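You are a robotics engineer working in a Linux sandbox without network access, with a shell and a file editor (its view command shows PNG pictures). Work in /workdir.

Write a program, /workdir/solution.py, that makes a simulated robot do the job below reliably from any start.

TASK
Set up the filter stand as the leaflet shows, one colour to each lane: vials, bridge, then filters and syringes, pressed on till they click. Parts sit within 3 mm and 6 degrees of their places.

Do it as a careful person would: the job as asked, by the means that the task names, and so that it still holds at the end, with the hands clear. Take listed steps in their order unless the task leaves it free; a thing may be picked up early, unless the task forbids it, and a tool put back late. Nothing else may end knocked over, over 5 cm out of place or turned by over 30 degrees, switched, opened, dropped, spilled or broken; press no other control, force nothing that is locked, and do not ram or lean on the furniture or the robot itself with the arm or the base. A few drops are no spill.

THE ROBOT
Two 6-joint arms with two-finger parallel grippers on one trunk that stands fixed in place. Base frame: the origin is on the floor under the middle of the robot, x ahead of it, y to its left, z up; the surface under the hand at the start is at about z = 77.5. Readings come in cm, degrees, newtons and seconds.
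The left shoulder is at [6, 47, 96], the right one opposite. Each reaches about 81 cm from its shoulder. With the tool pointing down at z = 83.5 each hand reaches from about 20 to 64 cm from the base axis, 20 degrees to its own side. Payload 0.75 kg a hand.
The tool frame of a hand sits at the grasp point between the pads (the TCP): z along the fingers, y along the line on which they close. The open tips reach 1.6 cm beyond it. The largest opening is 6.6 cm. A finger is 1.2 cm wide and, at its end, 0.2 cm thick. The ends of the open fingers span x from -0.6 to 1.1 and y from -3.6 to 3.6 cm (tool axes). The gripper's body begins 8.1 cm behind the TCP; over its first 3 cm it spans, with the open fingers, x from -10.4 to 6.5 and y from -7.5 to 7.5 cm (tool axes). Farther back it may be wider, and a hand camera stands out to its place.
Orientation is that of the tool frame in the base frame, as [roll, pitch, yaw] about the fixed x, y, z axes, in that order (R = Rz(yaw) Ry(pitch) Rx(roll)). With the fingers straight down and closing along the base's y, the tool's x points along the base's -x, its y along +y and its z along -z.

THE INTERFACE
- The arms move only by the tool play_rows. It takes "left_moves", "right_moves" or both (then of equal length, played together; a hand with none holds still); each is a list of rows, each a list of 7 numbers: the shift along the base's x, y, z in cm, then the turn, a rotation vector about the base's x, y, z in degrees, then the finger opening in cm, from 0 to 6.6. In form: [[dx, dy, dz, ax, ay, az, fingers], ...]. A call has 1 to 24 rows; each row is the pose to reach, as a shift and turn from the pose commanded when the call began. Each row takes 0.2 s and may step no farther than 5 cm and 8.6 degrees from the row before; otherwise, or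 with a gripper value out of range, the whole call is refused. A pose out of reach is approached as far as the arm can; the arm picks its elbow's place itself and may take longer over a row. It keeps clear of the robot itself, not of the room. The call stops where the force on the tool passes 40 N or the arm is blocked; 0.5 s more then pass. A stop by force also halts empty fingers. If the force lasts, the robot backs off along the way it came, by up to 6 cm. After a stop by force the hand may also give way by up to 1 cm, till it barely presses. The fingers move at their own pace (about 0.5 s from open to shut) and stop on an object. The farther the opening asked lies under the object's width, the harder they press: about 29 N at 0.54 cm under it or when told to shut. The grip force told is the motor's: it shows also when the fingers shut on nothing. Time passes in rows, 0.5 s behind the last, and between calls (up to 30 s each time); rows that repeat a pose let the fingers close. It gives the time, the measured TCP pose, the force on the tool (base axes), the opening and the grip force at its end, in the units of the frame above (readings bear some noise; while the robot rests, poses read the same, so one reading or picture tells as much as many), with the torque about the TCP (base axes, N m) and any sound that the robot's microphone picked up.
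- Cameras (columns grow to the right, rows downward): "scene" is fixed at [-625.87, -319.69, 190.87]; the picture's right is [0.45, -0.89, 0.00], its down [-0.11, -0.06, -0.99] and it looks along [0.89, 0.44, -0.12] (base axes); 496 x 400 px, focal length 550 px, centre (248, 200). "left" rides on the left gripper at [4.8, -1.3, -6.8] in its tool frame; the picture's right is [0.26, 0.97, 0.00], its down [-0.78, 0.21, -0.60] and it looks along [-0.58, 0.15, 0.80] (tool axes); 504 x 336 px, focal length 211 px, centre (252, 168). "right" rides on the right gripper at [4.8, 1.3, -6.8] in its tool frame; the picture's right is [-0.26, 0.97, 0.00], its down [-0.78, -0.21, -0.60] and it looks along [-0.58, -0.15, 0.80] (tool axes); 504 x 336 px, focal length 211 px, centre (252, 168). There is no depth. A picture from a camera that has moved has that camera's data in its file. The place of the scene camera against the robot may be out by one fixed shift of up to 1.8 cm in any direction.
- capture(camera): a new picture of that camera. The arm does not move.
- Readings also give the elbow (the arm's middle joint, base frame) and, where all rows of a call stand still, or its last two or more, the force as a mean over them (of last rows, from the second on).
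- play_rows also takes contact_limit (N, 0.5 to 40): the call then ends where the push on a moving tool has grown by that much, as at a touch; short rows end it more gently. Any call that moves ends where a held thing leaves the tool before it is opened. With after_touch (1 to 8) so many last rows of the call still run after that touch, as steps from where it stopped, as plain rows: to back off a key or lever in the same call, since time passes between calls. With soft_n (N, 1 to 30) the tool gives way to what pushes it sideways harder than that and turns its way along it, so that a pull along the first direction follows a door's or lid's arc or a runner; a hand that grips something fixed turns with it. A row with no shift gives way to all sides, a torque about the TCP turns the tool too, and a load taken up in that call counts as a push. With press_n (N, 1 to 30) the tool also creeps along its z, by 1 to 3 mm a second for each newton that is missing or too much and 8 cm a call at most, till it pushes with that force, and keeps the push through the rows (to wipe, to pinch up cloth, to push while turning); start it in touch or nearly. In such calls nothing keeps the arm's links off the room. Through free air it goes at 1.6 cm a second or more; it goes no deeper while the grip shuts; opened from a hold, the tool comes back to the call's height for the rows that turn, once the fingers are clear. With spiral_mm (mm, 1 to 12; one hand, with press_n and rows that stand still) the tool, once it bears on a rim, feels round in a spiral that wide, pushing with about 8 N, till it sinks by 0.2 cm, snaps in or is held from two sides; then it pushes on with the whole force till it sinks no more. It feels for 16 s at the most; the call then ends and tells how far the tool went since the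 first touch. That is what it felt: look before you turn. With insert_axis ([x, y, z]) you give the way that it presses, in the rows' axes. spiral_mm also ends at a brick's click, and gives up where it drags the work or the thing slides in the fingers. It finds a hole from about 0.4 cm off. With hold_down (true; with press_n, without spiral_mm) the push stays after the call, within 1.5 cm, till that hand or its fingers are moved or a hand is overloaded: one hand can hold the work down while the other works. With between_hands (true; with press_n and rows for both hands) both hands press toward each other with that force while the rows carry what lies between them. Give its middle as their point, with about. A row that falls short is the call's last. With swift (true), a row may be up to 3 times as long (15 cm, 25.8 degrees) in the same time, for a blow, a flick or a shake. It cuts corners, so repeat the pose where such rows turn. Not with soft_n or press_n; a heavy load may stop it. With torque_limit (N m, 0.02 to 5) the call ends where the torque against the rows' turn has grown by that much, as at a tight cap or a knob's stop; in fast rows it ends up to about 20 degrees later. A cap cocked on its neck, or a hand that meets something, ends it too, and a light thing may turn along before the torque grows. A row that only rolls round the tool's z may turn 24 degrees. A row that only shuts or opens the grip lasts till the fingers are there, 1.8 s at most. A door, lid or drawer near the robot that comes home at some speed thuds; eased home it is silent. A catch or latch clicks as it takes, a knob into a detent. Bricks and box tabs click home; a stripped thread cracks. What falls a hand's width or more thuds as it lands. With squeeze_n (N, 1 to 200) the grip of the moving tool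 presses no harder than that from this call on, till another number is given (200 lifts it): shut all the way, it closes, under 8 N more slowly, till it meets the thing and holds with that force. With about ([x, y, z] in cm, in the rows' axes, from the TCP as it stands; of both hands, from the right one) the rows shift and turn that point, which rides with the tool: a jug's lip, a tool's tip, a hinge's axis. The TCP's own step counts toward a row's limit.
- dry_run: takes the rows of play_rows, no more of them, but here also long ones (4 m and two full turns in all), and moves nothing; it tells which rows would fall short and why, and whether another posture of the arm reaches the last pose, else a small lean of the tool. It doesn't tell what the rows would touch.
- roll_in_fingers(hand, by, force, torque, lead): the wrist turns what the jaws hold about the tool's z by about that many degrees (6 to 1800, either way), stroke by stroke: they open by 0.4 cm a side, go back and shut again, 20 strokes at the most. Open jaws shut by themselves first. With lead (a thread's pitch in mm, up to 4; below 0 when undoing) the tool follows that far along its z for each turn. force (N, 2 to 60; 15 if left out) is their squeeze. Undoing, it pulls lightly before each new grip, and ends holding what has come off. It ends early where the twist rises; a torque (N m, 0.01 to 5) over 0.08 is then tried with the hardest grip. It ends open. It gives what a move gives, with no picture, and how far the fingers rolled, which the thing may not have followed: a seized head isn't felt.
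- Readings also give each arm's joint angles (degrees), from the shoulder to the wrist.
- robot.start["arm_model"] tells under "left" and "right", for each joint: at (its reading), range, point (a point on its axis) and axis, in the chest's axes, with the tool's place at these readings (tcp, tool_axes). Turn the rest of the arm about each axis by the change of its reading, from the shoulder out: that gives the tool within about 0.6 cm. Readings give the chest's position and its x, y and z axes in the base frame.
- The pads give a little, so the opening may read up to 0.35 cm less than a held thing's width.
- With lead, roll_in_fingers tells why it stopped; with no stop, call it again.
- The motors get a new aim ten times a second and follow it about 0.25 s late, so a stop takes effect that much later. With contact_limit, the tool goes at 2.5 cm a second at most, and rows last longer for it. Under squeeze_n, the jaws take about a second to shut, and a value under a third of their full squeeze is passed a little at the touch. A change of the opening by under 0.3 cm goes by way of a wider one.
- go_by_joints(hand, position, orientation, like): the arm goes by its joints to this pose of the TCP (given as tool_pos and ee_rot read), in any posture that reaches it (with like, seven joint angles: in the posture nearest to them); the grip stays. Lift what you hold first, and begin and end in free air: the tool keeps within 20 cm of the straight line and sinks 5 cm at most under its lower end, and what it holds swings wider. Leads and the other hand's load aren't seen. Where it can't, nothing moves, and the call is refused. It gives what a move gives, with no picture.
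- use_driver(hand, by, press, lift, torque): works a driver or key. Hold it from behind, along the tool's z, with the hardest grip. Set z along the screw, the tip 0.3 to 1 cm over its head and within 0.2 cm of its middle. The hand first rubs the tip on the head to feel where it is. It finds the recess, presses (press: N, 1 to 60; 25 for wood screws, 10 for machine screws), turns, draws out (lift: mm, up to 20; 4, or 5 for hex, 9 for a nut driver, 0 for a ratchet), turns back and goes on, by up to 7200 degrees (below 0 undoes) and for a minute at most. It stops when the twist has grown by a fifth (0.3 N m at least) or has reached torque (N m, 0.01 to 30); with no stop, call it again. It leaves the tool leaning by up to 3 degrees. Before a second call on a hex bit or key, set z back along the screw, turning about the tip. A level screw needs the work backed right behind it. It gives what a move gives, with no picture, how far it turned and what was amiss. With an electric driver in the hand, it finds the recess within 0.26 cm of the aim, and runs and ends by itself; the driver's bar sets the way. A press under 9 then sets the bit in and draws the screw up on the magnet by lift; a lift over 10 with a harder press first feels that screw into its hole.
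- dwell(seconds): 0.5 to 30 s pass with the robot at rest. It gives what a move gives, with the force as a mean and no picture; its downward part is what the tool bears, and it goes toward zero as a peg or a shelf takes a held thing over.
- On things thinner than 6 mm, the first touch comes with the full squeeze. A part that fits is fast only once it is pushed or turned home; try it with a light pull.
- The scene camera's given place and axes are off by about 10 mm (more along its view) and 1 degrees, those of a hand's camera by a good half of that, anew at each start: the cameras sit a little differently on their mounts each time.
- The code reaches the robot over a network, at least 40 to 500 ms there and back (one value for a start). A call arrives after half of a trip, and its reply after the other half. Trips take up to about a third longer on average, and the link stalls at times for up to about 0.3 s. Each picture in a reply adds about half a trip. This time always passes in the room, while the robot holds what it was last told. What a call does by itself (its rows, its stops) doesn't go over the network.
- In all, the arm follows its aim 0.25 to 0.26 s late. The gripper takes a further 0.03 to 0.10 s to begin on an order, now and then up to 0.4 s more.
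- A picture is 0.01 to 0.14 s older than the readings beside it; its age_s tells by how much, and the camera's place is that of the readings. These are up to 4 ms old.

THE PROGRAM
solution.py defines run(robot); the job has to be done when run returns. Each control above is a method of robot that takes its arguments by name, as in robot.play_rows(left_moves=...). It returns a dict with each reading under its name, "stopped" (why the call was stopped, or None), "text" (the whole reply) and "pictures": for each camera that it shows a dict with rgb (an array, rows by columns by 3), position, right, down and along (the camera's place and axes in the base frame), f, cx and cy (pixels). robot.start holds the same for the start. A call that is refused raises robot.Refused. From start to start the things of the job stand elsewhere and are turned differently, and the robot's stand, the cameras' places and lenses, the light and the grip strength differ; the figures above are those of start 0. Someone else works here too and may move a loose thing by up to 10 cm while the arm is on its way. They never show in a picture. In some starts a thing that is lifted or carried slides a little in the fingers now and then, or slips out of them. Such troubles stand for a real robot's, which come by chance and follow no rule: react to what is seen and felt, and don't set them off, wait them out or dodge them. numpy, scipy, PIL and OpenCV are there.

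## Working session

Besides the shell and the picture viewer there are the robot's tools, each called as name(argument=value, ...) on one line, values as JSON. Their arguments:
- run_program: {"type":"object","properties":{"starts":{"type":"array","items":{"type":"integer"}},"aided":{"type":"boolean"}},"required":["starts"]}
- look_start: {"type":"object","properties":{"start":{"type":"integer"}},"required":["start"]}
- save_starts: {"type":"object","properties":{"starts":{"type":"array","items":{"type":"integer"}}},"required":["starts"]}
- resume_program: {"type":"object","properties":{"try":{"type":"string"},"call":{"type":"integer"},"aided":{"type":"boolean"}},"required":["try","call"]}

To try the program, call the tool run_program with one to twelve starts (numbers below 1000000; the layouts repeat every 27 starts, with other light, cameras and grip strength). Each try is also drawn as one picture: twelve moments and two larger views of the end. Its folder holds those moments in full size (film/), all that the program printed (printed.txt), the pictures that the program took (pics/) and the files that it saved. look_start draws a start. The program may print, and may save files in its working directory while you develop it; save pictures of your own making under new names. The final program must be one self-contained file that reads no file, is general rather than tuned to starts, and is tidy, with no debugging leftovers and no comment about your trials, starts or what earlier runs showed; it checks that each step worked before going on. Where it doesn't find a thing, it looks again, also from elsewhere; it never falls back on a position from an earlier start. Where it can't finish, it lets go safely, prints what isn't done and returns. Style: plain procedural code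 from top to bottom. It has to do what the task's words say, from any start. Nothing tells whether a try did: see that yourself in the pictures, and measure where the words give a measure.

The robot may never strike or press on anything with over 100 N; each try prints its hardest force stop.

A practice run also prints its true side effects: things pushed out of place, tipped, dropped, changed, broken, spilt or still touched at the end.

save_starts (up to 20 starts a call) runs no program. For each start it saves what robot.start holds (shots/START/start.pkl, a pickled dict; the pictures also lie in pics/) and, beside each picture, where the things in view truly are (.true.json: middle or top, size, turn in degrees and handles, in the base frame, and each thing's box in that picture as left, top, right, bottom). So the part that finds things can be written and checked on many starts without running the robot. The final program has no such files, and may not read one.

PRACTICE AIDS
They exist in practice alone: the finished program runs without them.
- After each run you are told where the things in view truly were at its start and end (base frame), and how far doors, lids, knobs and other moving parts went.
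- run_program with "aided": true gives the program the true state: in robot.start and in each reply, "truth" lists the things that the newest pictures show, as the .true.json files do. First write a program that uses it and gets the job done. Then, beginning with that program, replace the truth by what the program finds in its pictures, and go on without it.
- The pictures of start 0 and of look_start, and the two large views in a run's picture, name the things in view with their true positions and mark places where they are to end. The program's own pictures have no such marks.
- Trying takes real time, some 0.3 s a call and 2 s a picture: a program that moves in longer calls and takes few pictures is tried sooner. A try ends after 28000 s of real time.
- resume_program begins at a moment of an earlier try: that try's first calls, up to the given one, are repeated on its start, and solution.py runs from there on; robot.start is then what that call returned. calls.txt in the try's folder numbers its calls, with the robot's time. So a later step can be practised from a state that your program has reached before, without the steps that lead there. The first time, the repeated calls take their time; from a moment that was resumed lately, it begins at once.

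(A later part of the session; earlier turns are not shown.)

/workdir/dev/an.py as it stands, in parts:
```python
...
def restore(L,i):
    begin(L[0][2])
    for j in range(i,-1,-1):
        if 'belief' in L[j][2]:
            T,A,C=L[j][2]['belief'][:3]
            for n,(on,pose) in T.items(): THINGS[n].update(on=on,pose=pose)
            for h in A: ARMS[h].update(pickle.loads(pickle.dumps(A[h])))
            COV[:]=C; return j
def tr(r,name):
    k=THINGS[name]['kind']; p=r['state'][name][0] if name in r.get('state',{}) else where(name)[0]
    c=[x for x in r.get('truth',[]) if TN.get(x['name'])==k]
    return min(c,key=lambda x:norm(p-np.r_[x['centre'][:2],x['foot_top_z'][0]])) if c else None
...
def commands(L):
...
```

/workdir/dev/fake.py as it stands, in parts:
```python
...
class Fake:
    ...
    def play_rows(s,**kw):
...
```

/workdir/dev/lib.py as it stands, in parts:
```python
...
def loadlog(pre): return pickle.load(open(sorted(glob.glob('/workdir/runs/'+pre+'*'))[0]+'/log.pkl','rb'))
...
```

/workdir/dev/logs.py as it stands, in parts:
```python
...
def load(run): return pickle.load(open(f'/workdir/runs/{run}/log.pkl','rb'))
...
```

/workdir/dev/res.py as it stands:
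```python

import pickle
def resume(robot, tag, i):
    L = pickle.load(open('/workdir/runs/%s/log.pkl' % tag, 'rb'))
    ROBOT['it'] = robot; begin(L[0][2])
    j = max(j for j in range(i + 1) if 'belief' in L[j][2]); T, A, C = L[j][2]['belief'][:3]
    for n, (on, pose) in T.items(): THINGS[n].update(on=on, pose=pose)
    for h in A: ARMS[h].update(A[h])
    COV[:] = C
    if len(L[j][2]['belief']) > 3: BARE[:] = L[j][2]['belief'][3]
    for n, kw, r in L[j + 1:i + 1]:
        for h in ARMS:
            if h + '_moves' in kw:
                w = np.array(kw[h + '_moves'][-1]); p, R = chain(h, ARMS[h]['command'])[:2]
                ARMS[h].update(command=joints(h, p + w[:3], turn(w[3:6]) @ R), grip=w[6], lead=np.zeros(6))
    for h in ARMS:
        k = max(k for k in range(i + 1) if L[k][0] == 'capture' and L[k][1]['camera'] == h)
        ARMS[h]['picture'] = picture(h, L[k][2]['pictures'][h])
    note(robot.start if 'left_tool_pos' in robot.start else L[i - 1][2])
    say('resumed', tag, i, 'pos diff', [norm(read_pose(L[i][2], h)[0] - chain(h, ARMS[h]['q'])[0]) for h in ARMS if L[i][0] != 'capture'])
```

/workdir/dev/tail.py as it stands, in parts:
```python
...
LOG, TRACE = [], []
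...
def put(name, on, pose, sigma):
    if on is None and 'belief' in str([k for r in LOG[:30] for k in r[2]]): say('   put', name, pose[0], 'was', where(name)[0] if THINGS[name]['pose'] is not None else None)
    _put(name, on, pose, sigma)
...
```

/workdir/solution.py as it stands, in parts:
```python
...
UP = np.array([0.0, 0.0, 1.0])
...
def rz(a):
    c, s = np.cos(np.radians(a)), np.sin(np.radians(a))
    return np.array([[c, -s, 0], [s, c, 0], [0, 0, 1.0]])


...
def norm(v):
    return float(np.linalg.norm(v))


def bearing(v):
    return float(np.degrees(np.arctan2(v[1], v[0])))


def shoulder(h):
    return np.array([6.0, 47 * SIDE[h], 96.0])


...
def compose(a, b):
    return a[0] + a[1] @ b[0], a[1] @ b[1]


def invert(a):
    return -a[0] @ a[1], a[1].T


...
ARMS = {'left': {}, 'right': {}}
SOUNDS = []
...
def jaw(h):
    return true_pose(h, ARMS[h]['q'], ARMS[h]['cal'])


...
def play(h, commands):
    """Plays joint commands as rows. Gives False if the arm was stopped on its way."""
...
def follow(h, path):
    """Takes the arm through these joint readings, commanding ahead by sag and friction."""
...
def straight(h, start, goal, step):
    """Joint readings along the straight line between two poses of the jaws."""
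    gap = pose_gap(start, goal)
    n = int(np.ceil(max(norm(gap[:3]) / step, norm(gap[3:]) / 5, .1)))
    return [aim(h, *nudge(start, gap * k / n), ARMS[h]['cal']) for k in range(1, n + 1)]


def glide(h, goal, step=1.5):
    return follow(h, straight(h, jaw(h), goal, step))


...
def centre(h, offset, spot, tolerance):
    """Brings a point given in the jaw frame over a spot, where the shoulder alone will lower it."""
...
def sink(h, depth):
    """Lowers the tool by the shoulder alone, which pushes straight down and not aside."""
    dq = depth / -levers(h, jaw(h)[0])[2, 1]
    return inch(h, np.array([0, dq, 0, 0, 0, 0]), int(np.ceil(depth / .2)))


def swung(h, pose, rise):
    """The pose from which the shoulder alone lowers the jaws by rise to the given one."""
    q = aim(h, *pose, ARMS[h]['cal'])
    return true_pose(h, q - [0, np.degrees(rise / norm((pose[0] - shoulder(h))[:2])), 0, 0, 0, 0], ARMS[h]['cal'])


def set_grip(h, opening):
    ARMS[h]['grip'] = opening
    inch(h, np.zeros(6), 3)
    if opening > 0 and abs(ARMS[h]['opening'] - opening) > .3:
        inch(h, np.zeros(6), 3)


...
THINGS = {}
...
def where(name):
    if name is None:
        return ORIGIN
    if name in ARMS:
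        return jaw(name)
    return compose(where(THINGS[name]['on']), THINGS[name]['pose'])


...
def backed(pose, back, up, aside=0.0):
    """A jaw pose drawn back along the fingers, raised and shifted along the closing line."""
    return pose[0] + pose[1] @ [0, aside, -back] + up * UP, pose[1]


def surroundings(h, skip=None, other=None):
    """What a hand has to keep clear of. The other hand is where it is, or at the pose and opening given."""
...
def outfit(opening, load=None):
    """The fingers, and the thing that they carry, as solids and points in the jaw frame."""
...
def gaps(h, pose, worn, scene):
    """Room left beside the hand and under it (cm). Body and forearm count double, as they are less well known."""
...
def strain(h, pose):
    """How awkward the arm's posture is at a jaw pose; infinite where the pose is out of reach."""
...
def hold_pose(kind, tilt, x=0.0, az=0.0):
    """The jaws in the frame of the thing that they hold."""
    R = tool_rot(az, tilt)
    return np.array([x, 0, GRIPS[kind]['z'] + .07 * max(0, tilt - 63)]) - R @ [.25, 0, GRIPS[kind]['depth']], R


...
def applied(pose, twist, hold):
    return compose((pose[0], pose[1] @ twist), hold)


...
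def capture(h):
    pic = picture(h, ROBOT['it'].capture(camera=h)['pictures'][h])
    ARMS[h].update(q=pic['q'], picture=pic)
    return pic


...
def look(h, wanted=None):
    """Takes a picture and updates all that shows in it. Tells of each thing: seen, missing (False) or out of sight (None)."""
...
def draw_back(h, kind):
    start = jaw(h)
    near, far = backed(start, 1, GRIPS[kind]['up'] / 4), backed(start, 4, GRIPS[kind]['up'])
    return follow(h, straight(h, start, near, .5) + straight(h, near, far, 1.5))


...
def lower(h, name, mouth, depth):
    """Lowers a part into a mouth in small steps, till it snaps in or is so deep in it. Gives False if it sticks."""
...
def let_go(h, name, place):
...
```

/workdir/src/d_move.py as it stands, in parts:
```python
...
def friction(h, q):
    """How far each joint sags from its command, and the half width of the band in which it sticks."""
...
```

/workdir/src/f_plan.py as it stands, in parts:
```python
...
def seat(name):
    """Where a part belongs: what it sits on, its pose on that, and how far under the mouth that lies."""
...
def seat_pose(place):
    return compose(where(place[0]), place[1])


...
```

```bash
cd /workdir && python3 - <<'E'
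exec(open('/workdir/dev/an.py').read())
import collections
out=[]
for tag in sorted(os.listdir('runs')):
    if not tag.startswith('027'): continue
    L=loadlog(tag); C=commands(L)
    for i,(n,kw,r) in enumerate(L):
        if n!='play_rows' or 'snap' not in str(r.get('heard')): continue
        names=[k for k in r['state'] if 'filter' in k]
        if not names: continue
        name=names[0]; j=restore(L,i); h=C[i][0]; g=seat_pose(seat(name))
        a,b=tr(L[i-1][2],name),tr(r,name)
        e=lambda k:(C[k][2]-C[k][1]-friction(h,C[k][2])[0])[1]
        z=lambda k:L[k][2]['state'][name][0][2]-g[0][2]
        out.append('%s/%s z%.2f,%.2f>%.2f e%.1f'%(a and a['tilt'],b and b['tilt'],z(i-2),z(i-1),z(i),e(i-1)))
print(' | '.join(out))
L=pickle.load(open('runs/028_start112/log.pkl','rb'))
print([ [(x['tilt']) for x in r.get('truth',[]) if x['name'] in('disc filter',) and np.hypot(x['centre'][0]-49.5,x['centre'][1]-15.7)<2.5 and x['centre'][2]<88.95] for n,k,r in L if any(x['name']=='disc filter' and np.hypot(x['centre'][0]-49.5,x['centre'][1]-15.7)<2.5 and x['centre'][2]<88.95 for x in r.get('truth',[]))])
E
```

```text
1/1 z0.15,0.13>0.07 e-1.5 | 0/1 z0.16,0.15>0.05 e-1.7 | 1/1 z0.26,0.12>0.05 e-1.3 | 1/1 z0.32,0.23>0.08 e-1.5 | 0/1 z0.64,0.54>0.04 e-1.6 | 0/0 z0.18,0.16>0.06 e-1.4 | 1/1 z0.26,0.21>0.06 e-0.9 | 1/1 z0.12,0.10>0.04 e-1.4 | 1/1 z0.37,0.21>0.08 e-1.2 | 1/1 z0.31,0.17>0.10 e-1.2 | 1/0 z0.25,0.23>0.13 e-1.5 | 1/1 z0.34,0.21>0.12 e-1.3 | 1/1 z0.15,0.15>0.09 e-1.7 | 1/1 z0.32,0.15>0.06 e-1.8 | 0/0 z0.20,0.14>0.03 e-1.8 | 1/0 z0.19,0.16>0.08 e-1.8 | 1/1 z0.44,0.41>0.06 e-1.1 | 1/1 z0.23,0.18>-0.00 e-1.5 | 1/1 z0.54,0.25>0.04 e-1.1 | 1/1 z0.30,0.13>0.02 e-1.2 | 1/0 z0.42,0.18>0.11 e-1.0 | 1/1 z0.32,0.19>0.09 e-0.9 | 2/2 z0.51,0.23>0.12 e-1.0 | 1/2 z0.70,0.23>0.08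 e-0.9 | 1/1 z0.26,0.17>0.07 e-1.7 | 1/1 z0.48,0.16>0.05 e-1.3 | 1/1 z0.30,0.15>0.07 e-1.5 | 1/1 z0.18,0.16>0.07 e-1.4 | 1/1 z0.14,0.12>0.05 e-1.5 | 1/1 z0.24,0.17>0.02 e-1.4 | 1/1 z0.42,0.18>0.01 e-1.2 | 1/1 z0.20,0.14>0.01 e-1.6 | 2/1 z0.37,0.24>0.09 e-1.4 | 1/1 z0.48,0.20>0.09 e-1.3 | 1/1 z0.63,0.20>0.10 e-1.4 | 1/1 z0.43,0.20>0.10 e-1.5 | 1/1 z0.16,0.16>0.08 e-1.4 | 0/0 z0.46,0.17>0.08 e-1.4 | 1/1 z0.20,0.16>0.05 e-1.2 | 1/1 z0.39,0.15>0.04 e-1.4 | 1/1 z0.17,0.15>0.06 e-1.3 | 1/0 z0.18,0.14>0.06 e-1.4 | 1/1 z0.65,0.56>0.12 e-1.5 | 1/1 z0.20,0.17>0.08 e-1.4 | 1/1 z0.17,0.15>0.05 e-1.4 | 1/0 z0.39,0.12>0.05 e-1.1 | 1/1 z0.18,0.17>0.07 e-1.6 | 1/1 z0.59,0.17>0.04 e-1.3
[[1], [1], [1], [2], [2], [2], [2], [2], [1], [1], [2], [2], [2], [1], [1], [1], [1], [1], [1], [1], [1], [1], [1], [1], [1], [1], [1], [1], [1], [1], [1], [1], [1], [1]]
```

```bash
cd /workdir && cat > dev/x13.py <<'E'

def run(robot):
    resume(robot, '027_start131', 308)
    h, name = 'right', 'red syringe'; place = seat(name); g = seat_pose(place); A = rz(bearing(g[0] - shoulder(h)))
    def st():
        p = where(name); r = LOG[-1][2]
        T = [(x['centre'], x['tilt']) for x in r.get('truth', []) if x['name'] in ('disc filter', 'sample syringe') and norm(np.array(x['centre'][:2]) - g[0][:2]) < 3]
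        e = (ARMS[h]['q'] - ARMS[h]['command'] - friction(h, ARMS[h]['q'])[0])[:3]
        return '%s e%s %s Fz%.0f op %.2f' % (np.r_[(p[0] - g[0]) @ A, np.degrees(p[1][:, 2] @ A)[:2]], e[1:2], str(T).replace(' ', ''), r.get(h + '_wrist_force', [0, 0, 0])[2], ARMS[h]['opening'])
    spot = where(name)[0].copy(); spot[2] = g[0][2]
    capture(h); SOUNDS.clear()
    play(h, [ARMS[h]['command'] + [0, -1.7, 0, 0, 0, 0]] * 2)
    for k in range(25):
        if SOUNDS: break
        play(h, [ARMS[h]['command'] + [0, -.08, 0, 0, 0, 0]] * 2)
    print('pull', k, SOUNDS, st())
    ARMS[h]['lead'][1] = -1
    sink(h, .1); print('down', st())
    az = bearing(np.cross(jaw(h)[1][:, 1], UP))
    let_go(h, name, place); print(look(h)['red filter'], st())
    name = 'red filter'; place = seat(name); g = seat_pose(place)
    hold = hold_pose('filter', 51); twist = rz(az - bearing(where(name)[1][:, 0]))
    grasp = applied(where(name), twist, hold)
    print('gaps', gaps(h, grasp, outfit(4.3), surroundings(h, name)), strain(h, grasp))
    ARMS[h]['grip'] = 4.3
    glide(h, backed(grasp, 4, 1), .8); print(look(h)['red filter'])
    grasp = applied(where(name), twist, hold)
    near, above = backed(grasp, 1, .4), backed(grasp, 0, .25)
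    follow(h, straight(h, jaw(h), near, 1) + straight(h, near, above, .4))
    centre(h, np.zeros(3), grasp[0], .12)
    for _ in range(2):
        if jaw(h)[0][2] - grasp[0][2] > .1: sink(h, min(.6, jaw(h)[0][2] - grasp[0][2]))
    pose = compose(invert(jaw(h)), where(name)); set_grip(h, 0); put(name, h, pose, np.full(6, .01)); print('grip', st())
    SOUNDS.clear()
    for _ in range(4):
        if not SOUNDS: sink(h, .25); print('   press', st(), SOUNDS)
    for H in (.6, 1.6, 4):
        if SOUNDS: break
        spot = g[0]
        glide(h, backed(jaw(h), 0, H), .4); print('   up', st(), SOUNDS)
        lower(h, name, spot + .75 * UP, 1.3); print('   again', st(), SOUNDS)
        for _ in range(2):
            if not SOUNDS: sink(h, .25); print('   more', st(), SOUNDS)
    set_grip(h, 4.1); draw_back(h, 'filter'); print(st())
E
cat src/*.py dev/res.py dev/x13.py dev/tail.py > solution.py
```

```text
(no output)
```

resume_program(try="027_start131", call=308, aided=true)

```text
start 131: the program ran to its end; ended at 572 s after 42 calls; force stops 0; side effects: log monitor was pushed out of place; picture: runs/032_start131/film.png
truly, at the start (base frame, cm): filter stand middle [47.8, -1.9, 82.5], turned -93.0 degrees; port bridge middle [31.7, -2.7, 79.3], turned -90.0 degrees; collecting vial middle [56.5, 5.5, 80.3], turned 93.0 degrees; collecting vial middle [24.8, 10.5, 80.3], turned 43.0 degrees; collecting vial middle [31.3, 23.9, 80.3], turned 116.0 degrees; collecting vial middle [26.1, 33.5, 80.3], turned -126.0 degrees; sample syringe middle [55.1, -41.2, 84.4], turned -61.0 degrees; disc filter middle [32.2, -42.5, 79.9], turned -73.0 degrees; sample syringe middle [52.6, -36.6, 84.4], turned -61.0 degrees; sample syringe middle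 [47.5, -27.6, 84.4], turned -61.0 degrees; disc filter middle [30.7, -37.5, 79.9], turned -73.0 degrees; sample syringe middle [50.0, -32.1, 84.4], turned -61.0 degrees; filter block middle [29.9, -35.0, 78.5], turned -73.0 degrees; syringe block middle [51.3, -34.4, 79.9], turned -61.0 degrees; vial tray middle [44.0, 22.0, 78.1], turned -90.0 degrees; monitor middle [49.4, -71.6, 95.5], turned -102.0 degrees
truly, at the end (base frame, cm): filter stand middle [47.8, -1.9, 82.5], turned -93.0 degrees; port bridge middle [47.7, -1.8, 86.4], turned -93.0 degrees; collecting vial middle [48.2, 5.6, 81.0], turned 20.0 degrees; disc filter middle [48.2, 5.6, 88.9], turned 14.0 degrees; sample syringe middle [48.2, 5.6, 95.7], turned -85.0 degrees; disc filter middle [47.9, 0.7, 88.9], turned 85.0 degrees; vial tray middle [44.0, 22.0, 78.1], turned -90.0 degrees; filter leaflet middle [73.2, 15.9, 90.8], turned -100.0 degrees; syringe block middle [51.3, -34.4, 79.9], turned -61.0 degrees
pull 1 ['pop'] [ 0.07 -0.06  0.25  1.5   0.07] e[0.48] [([48.2,5.7,89.1],1),([48.3,5.8,95.8],1)] Fz2 op 1.54
down [ 0.08 -0.05  0.05  1.5   0.07] e[-1.65] [([48.2,5.7,88.9],1),([48.3,5.8,95.7],1)] Fz6 op 1.54
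True [ 0.03 -0.01  0.02  0.05  0.06] e[1.31] [([48.2,5.7,88.9],0),([48.2,5.7,95.7],0)] Fz0 op 3.24
gaps (np.float64(0.4825746968026192), np.float64(1.1197064999917927)) 1.8744771310554427
True
grip [-0.01 -0.11  0.03  0.62  0.32] e[0.12] [([48.2,5.6,88.9],0),([48.2,5.6,95.7],0)] Fz-2 op 3.15
   press [ 0.06 -0.14  0.    0.42  0.28] e[-1.07] [([48.2,5.7,88.9],0),([48.2,5.6,95.7],0)] Fz4 op 3.15 []
   press [ 0.06 -0.13  0.    0.44  0.22] e[-1.28] [([48.2,5.7,88.9],0),([48.3,5.7,95.7],0)] Fz6 op 3.15 []
   press [ 0.06 -0.13  0.01  0.44  0.15] e[-1.47] [([48.2,5.7,88.9],0),([48.3,5.7,95.7],0)] Fz8 op 3.15 []
   press [ 0.06 -0.14  0.    0.55  0.11] e[-1.64] [([48.2,5.7,88.9],0),([48.3,5.7,95.7],0)] Fz6 op 3.15 []
   up [ 0.06 -0.17  0.25  1.1  -0.13] e[1.72] [([48.3,5.7,89.1],1),([48.4,5.7,95.9],1)] Fz-9 op 3.15 []
   again [ 0.09 -0.16  0.03  1.11 -0.19] e[-1.22] [([48.3,5.7,88.9],1),([48.4,5.7,95.7],1)] Fz5 op 3.13 []
   more [ 0.1  -0.16  0.01  1.12 -0.26] e[-1.41] [([48.3,5.7,88.9],1),([48.4,5.7,95.7],1)] Fz8 op 3.15 []
   more [ 0.11 -0.17  0.01  1.19 -0.05] e[-1.59] [([48.3,5.7,88.9],1),([48.4,5.7,95.7],1)] Fz6 op 3.15 []
   up [ 0.08 -0.14  0.48  2.23 -0.29] e[2.46] [([48.3,5.7,89.4],2),([48.5,5.8,96.1],2)] Fz-10 op 3.15 []
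   again [ 0.08 -0.17  0.49  2.31 -0.15] e[-0.52] [([48.3,5.7,89.4],1),([48.5,5.8,96.1],1)] Fz0 op 3.15 []
   more [ 0.07 -0.16  0.48  2.36 -0.47] e[-0.72] [([48.3,5.7,89.3],2),([48.5,5.7,96.1],2)] Fz1 op 3.13 []
   more [ 0.07 -0.15  0.45  2.28 -0.62] e[-0.93] [([48.3,5.7,89.3],2),([48.5,5.7,96.1],2)] Fz4 op 3.13 []
   up [ 0.13 -0.21  3.58  2.98 -0.61] e[2.25] [([48.4,5.7,92.5],2),([48.6,5.8,99.2],2)] Fz-9 op 3.15 []
   again [ 0.13 -0.14  2.61  3.92 -0.8 ] e[-0.88] [([48.3,5.7,91.5],2),([48.6,5.8,98.3],2)] Fz3 op 3.15 []
   more [ 0.08 -0.15  2.33  4.   -0.66] e[-1.] [([48.3,5.7,91.2],2),([48.6,5.8,98.0],2)] Fz2 op 3.15 []
   more [-0.01 -0.17  1.79  4.61 -0.72] e[-0.79] [([48.3,5.6,90.6],2),([48.5,5.7,97.4],2)] Fz-1 op 3.15 []
[-2.77 -0.79  6.51  4.79 -0.67] e[1.58] [([48.2,5.6,88.9],0),([48.2,5.6,95.7],0)] Fz-2 op 4.14
calls 43 cpu 1 heard ['snap', 'pop', 'snap']
```

```bash
cd /workdir && cat > dev/x14.py <<'E'

def run(robot):
    resume(robot, '027_start112', 309)
    h, name = 'right', 'blue syringe'; place = seat(name); g = seat_pose(place); A = rz(bearing(g[0] - shoulder(h)))
    def st():
        p = where(name); r = LOG[-1][2]
        T = [(x['centre'], x['tilt']) for x in r.get('truth', []) if x['name'] in ('disc filter', 'sample syringe') and norm(np.array(x['centre'][:2]) - g[0][:2]) < 3]
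        e = (ARMS[h]['q'] - ARMS[h]['command'] - friction(h, ARMS[h]['q'])[0])[:3]
        return '%s e%s %s Fz%.0f gf%.0f %s' % (np.r_[(p[0] - g[0]) @ A, np.degrees(p[1][:, 2] @ A)[:2]], e[1:2], str(T).replace(' ', ''), r.get(h + '_wrist_force', [0, 0, 0])[2], r.get(h + '_finger_force', 0), SOUNDS)
    R = where(name)[1]; twist = rz(bearing((g[1].T @ R)[:, 0]))
    def jaws(rise): return backed(applied(seat_pose(place), twist, invert(THINGS[name]['pose'])), 0, rise)
    def down_to(z):
        glide(h, jaws(3), .6); glide(h, swung(h, jaws(0), 1.5), .6)
        for _ in range(10):
            if where(name)[0][2] - g[0][2] < z + .1: break
            if where(name)[0][2] - g[0][2] > .85: centre(h, THINGS[name]['pose'][0], g[0] + .72 * UP, .07)
            sink(h, .25)
    def press(n):
        for _ in range(n):
            if not SOUNDS: sink(h, .2); print('   press', st())
    SOUNDS.clear()
    print('light squeeze'); down_to(.3); print(st())
    set_grip(h, 2.2); print('  open', st())
    robot.play_rows(right_moves=[[0, 0, 0, 0, 0, 0, 0]] * 6, squeeze_n=6); ARMS[h]['grip'] = 0; print('  shut', st())
    press(6)
    if not SOUNDS:
        robot.play_rows(right_moves=[[0, 0, 0, 0, 0, 0, 0]] * 3, squeeze_n=200)
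        print('drop'); down_to(.5); print(st())
        set_grip(h, 2.4); print('  open', st())
        set_grip(h, 0); print('  shut', st())
        press(4)
E
cat src/*.py dev/res.py dev/x14.py dev/tail.py > solution.py
```

```text
(no output)
```

resume_program(try="027_start112", call=309, aided=true)

```text
start 112: the program ran to its end; ended at 668 s after 75 calls; force stops 0; side effects: fs syringe blue is still touched; picture: runs/033_start112/film.png
truly, at the start (base frame, cm): filter stand middle [51.0, 7.9, 82.5], turned 101.0 degrees; port bridge middle [37.7, -0.4, 79.3], turned 92.0 degrees; collecting vial middle [69.6, 35.4, 80.3], turned -106.0 degrees; disc filter middle [45.5, -23.6, 79.9], turned -79.0 degrees; sample syringe middle [64.2, -36.2, 84.4], turned -72.0 degrees; disc filter middle [47.4, -33.8, 79.9], turned -79.0 degrees; sample syringe middle [62.6, -31.2, 84.4], turned -72.0 degrees; disc filter middle [44.5, -18.5, 79.9], turned -79.0 degrees; sample syringe middle [59.4, -21.4, 84.4], turned -72.0 degrees; disc filter middle [46.5, -28.7, 79.9], turned -79.0 degrees; sample syringe middle [61.0, -26.3, 84.4], turned -72.0 degrees; filter block middle [46.0, -26.1, 78.5], turned -79.0 degrees; syringe block middle [61.8, -28.8, 79.9], turned -72.0 degrees
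truly, at the end (base frame, cm): filter stand middle [51.0, 7.9, 82.5], turned 101.0 degrees; port bridge middle [51.0, 7.9, 86.4], turned 101.0 degrees; collecting vial middle [52.3, 0.5, 81.0], turned 51.0 degrees; collecting vial middle [51.4, 5.4, 81.0], turned -112.0 degrees; collecting vial middle [50.6, 10.4, 81.0], turned -34.0 degrees; collecting vial middle [49.5, 15.2, 81.0], turned -33.0 degrees; disc filter middle [51.4, 5.4, 88.9], turned 34.0 degrees; disc filter middle [50.5, 10.3, 88.9], turned 34.0 degrees; disc filter middle [49.6, 15.2, 88.9], turned -5.0 degrees; sample syringe middle [49.6, 15.3, 95.7], turned -30.0 degrees; vial tray middle [54.0, 32.0, 78.1], turned -90.0 degrees; filter leaflet middle [84.2, 30.8, 90.8], turned -87.0 degrees
light squeeze
[0.02 0.   0.28 0.31 0.22] e[-1.5] [([49.6,15.3,89.2],1),([49.6,15.4,95.9],1)] Fz3 gf31 []
  open [-0.01  0.1   0.16  0.51 -0.15] e[-0.18] [([49.6,15.3,89.0],0),([49.6,15.3,95.8],0)] Fz-1 gf0 []
  shut [-0.01  0.1   0.16  0.51 -0.15] e[-0.18] [([49.6,15.3,89.1],1),([49.5,15.4,95.8],1)] Fz-0 gf8 []
   press [0.   0.04 0.07 0.51 0.18] e[-1.48] [([49.6,15.3,88.9],1),([49.5,15.4,95.7],1)] Fz5 gf8 []
   press [0.03 0.04 0.07 0.41 0.06] e[-1.6] [([49.6,15.3,88.9],1),([49.6,15.4,95.7],1)] Fz6 gf8 []
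   press [0.09 0.03 0.07 0.21 0.14] e[-1.69] [([49.6,15.3,88.9],1),([49.6,15.4,95.7],1)] Fz6 gf8 []
   press [0.1  0.02 0.07 0.2  0.42] e[-1.85] [([49.6,15.3,88.9],1),([49.6,15.5,95.7],1)] Fz7 gf8 []
   press [0.09 0.02 0.08 0.21 0.3 ] e[-1.98] [([49.6,15.3,88.9],1),([49.6,15.5,95.7],1)] Fz7 gf8 []
   press [0.11 0.02 0.08 0.11 0.14] e[-2.16] [([49.6,15.3,88.9],1),([49.6,15.5,95.7],1)] Fz8 gf8 []
drop
[ 0.05 -0.06  0.16  0.21  0.18] e[-1.44] [([49.6,15.2,89.0],1),([49.6,15.4,95.8],1)] Fz3 gf31 []
  open [-0.05 -0.1  -0.14  0.43  0.09] e[-0.27] [([49.6,15.2,89.0],0),([49.6,15.2,95.8],0)] Fz-0 gf0 []
  shut [-0.03 -0.1  -0.11  0.33  0.05] e[-0.27] [([49.6,15.3,89.0],0),([49.6,15.3,95.8],0)] Fz-0 gf31 []
   press [-0.07 -0.11 -0.15  0.52  0.17] e[-1.6] [([49.6,15.2,89.0],0),([49.6,15.2,95.8],0)] Fz3 gf31 []
   press [-0.06 -0.11 -0.16  0.53  0.21] e[-1.72] [([49.6,15.2,89.0],0),([49.6,15.3,95.8],0)] Fz3 gf32 []
   press [-0.03 -0.11 -0.26  0.62  0.21] e[-1.64] [([49.6,15.2,88.9],0),([49.6,15.3,95.7],0)] Fz5 gf31 []
   press [-0.01 -0.12 -0.26  0.53  0.17] e[-1.76] [([49.6,15.2,88.9],0),([49.6,15.3,95.7],0)] Fz6 gf30 []
calls 76 cpu 1 heard ['snap, pop']
```

```bash
cd /workdir && python3 - <<'E'
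s=open('dev/x14.py').read()
i=s.index("    SOUNDS.clear()\n    print('light")
open('dev/x15.py','w').write(s[:i]+'''    SOUNDS.clear()
    print('fast press'); down_to(.35); print(st())
    play(h, [ARMS[h]['command'] + [0, 1.0, 0, 0, 0, 0]] * 2); print('  fast', st())
    if not SOUNDS:
        print('drop'); down_to(1.6); centre(h, THINGS[name]['pose'][0], g[0] + 1.5 * UP, .05); print(st())
        set_grip(h, 3.2); print('  open', st())
''')
t=s[:i].replace("'027_start112', 309","'027_start131', 308").replace('blue syringe','red syringe')
open('dev/x16.py','w').write(t+'''    capture(h)
    for k in range(5):
        SOUNDS.clear()
        down_to(.3); print(st())
        press(5)
        if 'snap' not in SOUNDS: break
'''.replace("        press(5)","        SOUNDS.clear(); press(5)"))
E
cat src/*.py dev/res.py dev/x15.py dev/tail.py > solution.py
```

```text
(no output)
```

resume_program(try="027_start112", call=309, aided=true)

```text
start 112: the program ran to its end; ended at 613 s after 35 calls; force stops 0; side effects: none; picture: runs/034_start112/film.png
truly, at the start (base frame, cm): filter stand middle [51.0, 7.9, 82.5], turned 101.0 degrees; port bridge middle [37.7, -0.4, 79.3], turned 92.0 degrees; collecting vial middle [69.6, 35.4, 80.3], turned -106.0 degrees; disc filter middle [45.5, -23.6, 79.9], turned -79.0 degrees; sample syringe middle [64.2, -36.2, 84.4], turned -72.0 degrees; disc filter middle [47.4, -33.8, 79.9], turned -79.0 degrees; sample syringe middle [62.6, -31.2, 84.4], turned -72.0 degrees; disc filter middle [44.5, -18.5, 79.9], turned -79.0 degrees; sample syringe middle [59.4, -21.4, 84.4], turned -72.0 degrees; disc filter middle [46.5, -28.7, 79.9], turned -79.0 degrees; sample syringe middle [61.0, -26.3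, 84.4], turned -72.0 degrees; filter block middle [46.0, -26.1, 78.5], turned -79.0 degrees; syringe block middle [61.8, -28.8, 79.9], turned -72.0 degrees
truly, at the end (base frame, cm): filter stand middle [51.0, 7.9, 82.5], turned 101.0 degrees; port bridge middle [51.0, 7.9, 86.4], turned 101.0 degrees; collecting vial middle [52.3, 0.5, 81.0], turned 51.0 degrees; collecting vial middle [51.4, 5.4, 81.0], turned -112.0 degrees; collecting vial middle [50.6, 10.4, 81.0], turned -34.0 degrees; collecting vial middle [49.5, 15.2, 81.0], turned -33.0 degrees; disc filter middle [51.4, 5.5, 88.9], turned 34.0 degrees; disc filter middle [50.5, 10.4, 88.9], turned 34.0 degrees; disc filter middle [49.5, 15.3, 89.0], turned -7.0 degrees; sample syringe middle [49.5, 15.3, 95.8], turned -32.0 degrees; vial tray middle [54.0, 32.0, 78.1], turned -90.0 degrees; filter leaflet middle [84.2, 30.8, 90.8], turned -87.0 degrees
fast press
[-0.09  0.05  0.26  0.41 -0.02] e[-1.26] [([49.5,15.3,89.2],0),([49.5,15.3,95.9],0)] Fz2 gf31 []
  fast [ 0.   -0.   -0.01  0.31  0.46] e[-1.93] [([49.6,15.3,88.9],1),([49.5,15.4,95.7],1)] Fz8 gf31 []
drop
[ 0.04  0.11  1.32 -0.48  0.22] e[0.24] [([49.5,15.4,90.2],0),([49.5,15.4,97.0],0)] Fz-1 gf30 []
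  open [ 0.02  0.17  1.31 -0.39  0.11] e[0.22] [([49.5,15.3,89.0],0),([49.5,15.3,95.8],0)] Fz-2 gf0 []
calls 36 cpu 1 heard ['snap, pop']
```

```bash
cd /workdir && cat src/*.py dev/res.py dev/x16.py dev/tail.py > solution.py
```

```text
(no output)
```

resume_program(try="027_start131", call=308, aided=true)

```text
start 131: the program ran to its end; ended at 536 s after 18 calls; force stops 0; side effects: log monitor was pushed out of place; fs syringe red is still touched; picture: runs/035_start131/film.png
truly, at the start (base frame, cm): filter stand middle [47.8, -1.9, 82.5], turned -93.0 degrees; port bridge middle [31.7, -2.7, 79.3], turned -90.0 degrees; collecting vial middle [56.5, 5.5, 80.3], turned 93.0 degrees; collecting vial middle [24.8, 10.5, 80.3], turned 43.0 degrees; collecting vial middle [31.3, 23.9, 80.3], turned 116.0 degrees; collecting vial middle [26.1, 33.5, 80.3], turned -126.0 degrees; sample syringe middle [55.1, -41.2, 84.4], turned -61.0 degrees; disc filter middle [32.2, -42.5, 79.9], turned -73.0 degrees; sample syringe middle [52.6, -36.6, 84.4], turned -61.0 degrees; sample syringe middle [47.5, -27.6, 84.4], turned -61.0 degrees; disc filter middle [30.7, -37.5, 79.9], turned -73.0 degrees; sample syringe middle [50.0, -32.1, 84.4], turned -61.0 degrees; filter block middle [29.9, -35.0, 78.5], turned -73.0 degrees; syringe block middle [51.3, -34.4, 79.9], turned -61.0 degrees; vial tray middle [44.0, 22.0, 78.1], turned -90.0 degrees; monitor middle [49.4, -71.6, 95.5], turned -102.0 degrees
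truly, at the end (base frame, cm): filter stand middle [47.8, -1.9, 82.5], turned -93.0 degrees; port bridge middle [47.8, -1.8, 86.4], turned -93.0 degrees; collecting vial middle [48.2, 5.6, 81.0], turned 20.0 degrees; disc filter middle [48.2, 5.6, 88.9], turned 14.0 degrees; sample syringe middle [48.2, 5.6, 95.7], turned -86.0 degrees; vial tray middle [44.0, 22.0, 78.1], turned -90.0 degrees; filter leaflet middle [73.2, 15.9, 90.8], turned -100.0 degrees; syringe block middle [51.3, -34.4, 79.9], turned -61.0 degrees
[ 0.03 -0.03  0.36  0.2  -0.06] e[-0.91] [([48.1,5.7,89.2],0),([48.2,5.6,95.9],0)] Fz2 gf33 ['pop']
   press [ 0.    0.    0.2   0.31 -0.11] e[-0.99] [([48.1,5.7,89.0],0),([48.2,5.6,95.8],0)] Fz-0 gf33 []
   press [ 0.02  0.01  0.2   0.31 -0.11] e[-1.12] [([48.1,5.7,89.0],0),([48.2,5.6,95.8],0)] Fz5 gf33 []
   press [ 0.07 -0.01  0.19  0.2  -0.06] e[-1.23] [([48.2,5.7,89.0],0),([48.2,5.7,95.8],0)] Fz6 gf34 []
   press [ 0.04 -0.07  0.07  0.42 -0.16] e[-1.32] [([48.2,5.6,88.9],0),([48.2,5.6,95.7],0)] Fz2 gf33 []
   press [ 0.05 -0.07  0.07  0.42 -0.16] e[-1.46] [([48.2,5.6,88.9],0),([48.2,5.6,95.7],0)] Fz4 gf33 []
calls 19 cpu 0 heard ['snap', 'pop']
```

```bash
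cd /workdir && python3 - <<'E'
s=open('dev/x16.py').read()
i=s.index("    capture(h)\n    for k")
open('dev/x17.py','w').write(s[:i]+'''    capture(h)
    down_to(.3); print(st()); SOUNDS.clear()
    press(4)
    for _ in range(8):
        if not SOUNDS: sink(h, .4); print('   hard', st())
    if SOUNDS: return
    down_to(.25); print('again', st())
    az = bearing(np.cross(jaw(h)[1][:, 1], UP))
    let_go(h, name, place); print(look(h)['red filter'], st())
    name = 'red filter'; place = seat(name); g = seat_pose(place)
    hold = hold_pose('filter', 57); twist = rz(az - bearing(where(name)[1][:, 0]))
    grasp = applied(where(name), twist, hold)
    ARMS[h]['grip'] = 4.3
    glide(h, backed(grasp, 4, 1), .8); print(look(h)['red filter'])
    grasp = applied(where(name), twist, hold)
    near, above = backed(grasp, 1, .4), backed(grasp, 0, .25)
    follow(h, straight(h, jaw(h), near, 1) + straight(h, near, above, .4))
    centre(h, np.zeros(3), grasp[0], .12)
    for _ in range(2):
        if jaw(h)[0][2] - grasp[0][2] > .1: sink(h, min(.6, jaw(h)[0][2] - grasp[0][2]))
    pose = compose(invert(jaw(h)), where(name)); set_grip(h, 0); put(name, h, pose, np.full(6, .01)); print('grip', st())
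    SOUNDS.clear()
    press(7)
    set_grip(h, 4.1); draw_back(h, 'filter'); print(st())
''')
E
cat src/*.py dev/res.py dev/x17.py dev/tail.py > solution.py
```

```text
(no output)
```

resume_program(try="027_start131", call=308, aided=true)

```text
start 131: the program ran to its end; ended at 597 s after 63 calls; force stops 0; side effects: log monitor was pushed out of place; picture: runs/036_start131/film.png
truly, at the start (base frame, cm): filter stand middle [47.8, -1.9, 82.5], turned -93.0 degrees; port bridge middle [31.7, -2.7, 79.3], turned -90.0 degrees; collecting vial middle [56.5, 5.5, 80.3], turned 93.0 degrees; collecting vial middle [24.8, 10.5, 80.3], turned 43.0 degrees; collecting vial middle [31.3, 23.9, 80.3], turned 116.0 degrees; collecting vial middle [26.1, 33.5, 80.3], turned -126.0 degrees; sample syringe middle [55.1, -41.2, 84.4], turned -61.0 degrees; disc filter middle [32.2, -42.5, 79.9], turned -73.0 degrees; sample syringe middle [52.6, -36.6, 84.4], turned -61.0 degrees; sample syringe middle [47.5, -27.6, 84.4], turned -61.0 degrees; disc filter middle [30.7, -37.5, 79.9], turned -73.0 degrees; sample syringe middle [50.0, -32.1, 84.4], turned -61.0 degrees; filter block middle [29.9, -35.0, 78.5], turned -73.0 degrees; syringe block middle [51.3, -34.4, 79.9], turned -61.0 degrees; vial tray middle [44.0, 22.0, 78.1], turned -90.0 degrees; monitor middle [49.4, -71.6, 95.5], turned -102.0 degrees
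truly, at the end (base frame, cm): filter stand middle [47.8, -1.9, 82.5], turned -93.0 degrees; port bridge middle [47.7, -1.9, 86.4], turned -93.0 degrees; collecting vial middle [48.2, 5.6, 81.0], turned 20.0 degrees; disc filter middle [48.1, 5.6, 88.9], turned 14.0 degrees; sample syringe middle [48.1, 5.6, 95.7], turned -86.0 degrees; disc filter middle [47.9, 0.6, 88.9], turned 85.0 degrees; vial tray middle [44.0, 22.0, 78.1], turned -90.0 degrees; filter leaflet middle [73.2, 15.9, 90.8], turned -100.0 degrees; syringe block middle [51.3, -34.4, 79.9], turned -61.0 degrees; filter block middle [30.0, -35.0, 78.5], turned -73.0 degrees
[ 0.05 -0.11  0.21  0.26  0.15] e[-0.97] [([48.2,5.6,89.0],0),([48.2,5.6,95.8],0)] Fz0 gf33 ['snap', 'pop']
   press [ 0.06 -0.1   0.2   0.16  0.13] e[-1.15] [([48.2,5.6,89.0],0),([48.2,5.6,95.8],0)] Fz4 gf33 []
   press [ 0.06 -0.05  0.17  0.21 -0.13] e[-1.28] [([48.2,5.7,89.0],0),([48.2,5.6,95.8],0)] Fz1 gf33 []
   press [ 0.05 -0.04  0.06  0.31 -0.11] e[-1.36] [([48.2,5.7,88.9],0),([48.2,5.6,95.7],0)] Fz4 gf33 []
   press [ 0.05 -0.04  0.06  0.32 -0.17] e[-1.51] [([48.2,5.7,88.9],0),([48.2,5.7,95.7],0)] Fz3 gf33 []
   hard [ 0.08 -0.04  0.06  0.32 -0.17] e[-1.78] [([48.2,5.7,88.9],0),([48.2,5.7,95.7],0)] Fz8 gf33 []
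   hard [ 0.19 -0.05  0.07  0.22 -0.19] e[-1.96] [([48.2,5.7,88.9],1),([48.3,5.7,95.7],1)] Fz6 gf33 []
   hard [ 0.32 -0.06  0.05  0.02 -0.22] e[-2.11] [([48.2,5.7,88.9],1),([48.4,5.8,95.7],1)] Fz9 gf33 []
   hard [ 0.38 -0.07  0.05 -0.09 -0.18] e[-2.4] [([48.2,5.7,88.9],2),([48.4,5.9,95.7],2)] Fz14 gf33 []
   hard [ 0.39 -0.07  0.04 -0.07 -0.24] e[-2.73] [([48.2,5.7,88.9],2),([48.4,5.9,95.7],2)] Fz12 gf32 []
   hard [ 0.46 -0.05  0.02 -0.26 -0.33] e[-3.02] [([48.2,5.7,88.9],3),([48.5,5.9,95.7],3)] Fz16 gf33 []
   hard [ 0.48 -0.04  0.01 -0.28 -0.21] e[-3.27] [([48.2,5.7,88.9],3),([48.5,5.9,95.7],3)] Fz15 gf33 []
   hard [ 0.51 -0.04  0.01 -0.37 -0.29] e[-3.61] [([48.2,5.7,88.9],3),([48.5,6.0,95.7],3)] Fz17 gf34 []
again [ 0.08 -0.08  0.06  0.27  0.08] e[-1.44] [([48.1,5.6,88.9],1),([48.3,5.7,95.7],1)] Fz2 gf33 []
True [-0.05 -0.    0.03 -0.12  0.03] e[1.34] [([48.1,5.6,88.9],0),([48.1,5.6,95.7],0)] Fz0 gf0 []
True
grip [ 0.02 -0.04  0.08  0.23  0.24] e[-0.01] [([48.1,5.6,88.9],0),([48.1,5.6,95.7],0)] Fz1 gf33 ['snap']
   press [ 0.02 -0.03  0.04  0.22  0.29] e[-1.17] [([48.1,5.6,88.9],0),([48.1,5.6,95.7],0)] Fz5 gf33 []
   press [ 0.02 -0.05  0.04  0.52  0.3 ] e[-1.33] [([48.1,5.6,88.9],0),([48.1,5.6,95.7],0)] Fz6 gf33 ['pop']
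[-3.1  -0.58  4.12  0.3   0.25] e[1.53] [([48.1,5.6,88.9],0),([48.1,5.6,95.7],0)] Fz-8 gf0 ['pop', 'snap']
calls 64 cpu 1 heard ['snap', 'pop', 'snap', 'pop', 'snap']
```

```bash
cd /workdir && python3 - <<'E'
import pickle,numpy as np
for tag,a in (('036_start131',40),('032_start131',38)):
  L=pickle.load(open('/workdir/runs/%s/log.pkl'%tag,'rb'))
  for i,(n,k,r) in enumerate(L):
    if i<a: continue
    print(i,n[:4],r.get('right_tool_pos'),r.get('right_opening'),[(x['centre'],x['tilt'],x['foot_top_z']) for x in r.get('truth',[]) if x['name'] in('disc filter','sample syringe') and np.hypot(x['centre'][0]-48.2,x['centre'][1]-5.6)<2.5],r.get('right_wrist_force'),r.get('heard') or '')
E
```

```text
40 play [47.74, 5.85, 96.85] 1.54 [([47.8, 5.5, 90.1], 3, [88.6, 91.6]), ([48.1, 5.7, 96.8], 3, [90.7, 103.0])] [-4.5, -4.3, 1.1] 
41 play [47.88, 5.72, 96.8] 1.54 [([47.9, 5.4, 90.0], 3, [88.5, 91.5]), ([48.2, 5.6, 96.8], 3, [90.6, 102.9])] [0.2, 2.5, 0.6] 
42 play [47.94, 5.75, 96.53] 1.54 [([48.0, 5.4, 89.7], 3, [88.2, 91.2]), ([48.2, 5.6, 96.5], 3, [90.3, 102.6])] [-7.0, -8.6, 0.5] 
43 play [47.75, 5.8, 96.41] 1.54 [([47.8, 5.4, 89.6], 3, [88.1, 91.1]), ([48.1, 5.7, 96.4], 3, [90.2, 102.6])] [3.7, 4.2, 0.9] 
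44 play [47.86, 5.74, 96.47] 1.54 [([47.9, 5.4, 89.7], 3, [88.1, 91.2]), ([48.2, 5.6, 96.4], 3, [90.3, 102.6])] [-6.2, -7.2, -2.6] 
45 play [47.86, 5.78, 96.4] 1.54 [([47.9, 5.4, 89.6], 3, [88.1, 91.1]), ([48.2, 5.7, 96.4], 3, [90.2, 102.5])] [-4.5, -5.0, 3.1] 
46 play [47.87, 5.78, 96.4] 1.54 [([47.9, 5.4, 89.6], 3, [88.1, 91.1]), ([48.2, 5.7, 96.3], 3, [90.2, 102.5])] [-3.5, -4.0, 4.6] 
47 play [47.91, 5.81, 96.38] 1.54 [([48.0, 5.5, 89.6], 3, [88.1, 91.1]), ([48.2, 5.7, 96.3], 3, [90.2, 102.5])] [-10.7, -10.5, 2.1] 
48 play [47.9, 5.82, 96.38] 1.54 [([48.0, 5.5, 89.6], 3, [88.1, 91.1]), ([48.2, 5.7, 96.3], 3, [90.2, 102.5])] [0.4, 1.0, 8.0] 
49 play [47.96, 5.86, 96.36] 1.54 [([48.0, 5.5, 89.6], 3, [88.1, 91.1]), ([48.2, 5.7, 96.3], 3, [90.2, 102.5])] [-3.4, -2.6, 7.3] 
50 play [47.96, 5.8, 95.72] 1.54 [([48.1, 5.6, 88.9], 1, [87.5, 90.4]), ([48.3, 5.7, 95.7], 1, [89.6, 101.8])] [-8.3, -9.7, 2.0] 
51 play [47.89, 5.8, 95.47] 3.24 [([48.1, 5.6, 88.9], 0, [87.5, 90.3]), ([48.1, 5.6, 95.7], 0, [89.6, 101.7])] [2.3, 2.0, 0.9] 
52 play [46.42, 3.2, 97.96] 3.24 [([48.1, 5.6, 88.9], 0, [87.5, 90.3]), ([48.1, 5.6, 95.7], 0, [89.6, 101.7])] [12.7, 15.5, 0.1] 
53 capt None None [([48.1, 5.6, 88.9], 0, [87.5, 90.3]), ([48.1, 5.6, 95.7], 0, [89.6, 101.7])] None 
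54 play [46.09, 2.7, 93.37] 4.35 [([48.1, 5.6, 88.9], 0, [87.5, 90.3]), ([48.1, 5.6, 95.7], 0, [89.6, 101.7])] [1.3, 1.2, 3.1] 
55 capt None None [([48.1, 5.6, 88.9], 0, [87.5, 90.3]), ([48.1, 5.6, 95.7], 0, [89.6, 101.7])] None 
56 play [47.61, 5.69, 90.37] 4.35 [([48.1, 5.6, 88.9], 0, [87.5, 90.3]), ([48.1, 5.6, 95.7], 0, [89.6, 101.7])] [-9.4, -7.6, 5.0] 
57 play [47.62, 5.67, 90.24] 4.35 [([48.1, 5.6, 88.9], 0, [87.5, 90.3]), ([48.1, 5.6, 95.7], 0, [89.6, 101.7])] [-0.6, -2.1, 3.9] 
58 play [47.64, 5.67, 89.99] 4.35 [([48.1, 5.6, 88.9], 0, [87.5, 90.3]), ([48.1, 5.6, 95.7], 0, [89.6, 101.7])] [-3.4, -3.3, 5.0] 
59 play [47.68, 5.66, 90.02] 3.15 [([48.1, 5.6, 88.9], 0, [87.5, 90.3]), ([48.1, 5.6, 95.7], 0, [89.6, 101.8])] [0.6, 2.2, 1.2] snap
60 play [47.68, 5.67, 89.98] 3.15 [([48.1, 5.6, 88.9], 0, [87.5, 90.3]), ([48.1, 5.6, 95.7], 0, [89.6, 101.8])] [-4.9, -3.8, 5.3] 
61 play [47.7, 5.67, 89.98] 3.15 [([48.1, 5.6, 88.9], 0, [87.5, 90.3]), ([48.1, 5.6, 95.7], 0, [89.6, 101.8])] [-4.9, -4.6, 6.0] pop
62 play [47.67, 5.79, 90.04] 4.14 [([48.1, 5.6, 88.9], 0, [87.5, 90.3]), ([48.1, 5.6, 95.7], 0, [89.6, 101.7])] [3.5, 2.9, -0.5] snap
63 play [46.18, 2.88, 94.06] 4.14 [([48.1, 5.6, 88.9], 0, [87.5, 90.3]), ([48.1, 5.6, 95.7], 0, [89.6, 101.7])] [10.2, 10.3, -7.7] 
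38 play [48.08, 5.87, 92.68] 3.15 [([48.3, 5.7, 91.5], 2, [90.0, 93.0]), ([48.6, 5.8, 98.3], 2, [92.1, 104.4])] [-6.5, -9.6, 2.7] 
39 play [48.05, 5.84, 92.4] 3.15 [([48.3, 5.7, 91.2], 2, [89.7, 92.6]), ([48.6, 5.8, 98.0], 2, [91.8, 104.1])] [-1.0, -1.7, 1.7] 
40 play [48.03, 5.77, 91.86] 3.15 [([48.3, 5.6, 90.6], 2, [89.2, 92.1]), ([48.5, 5.7, 97.4], 2, [91.3, 103.5])] [-11.3, -12.7, -1.2] 
41 play [47.96, 5.84, 91.9] 4.14 [([48.2, 5.6, 88.9], 0, [87.5, 90.3]), ([48.2, 5.6, 95.7], 0, [89.6, 101.7])] [-0.8, -2.5, -2.2] 
42 play [46.82, 3.22, 96.58] 4.14 [([48.2, 5.6, 88.9], 0, [87.5, 90.3]), ([48.2, 5.6, 95.7], 0, [89.6, 101.7])] [11.8, 14.7, -1.6] 
```

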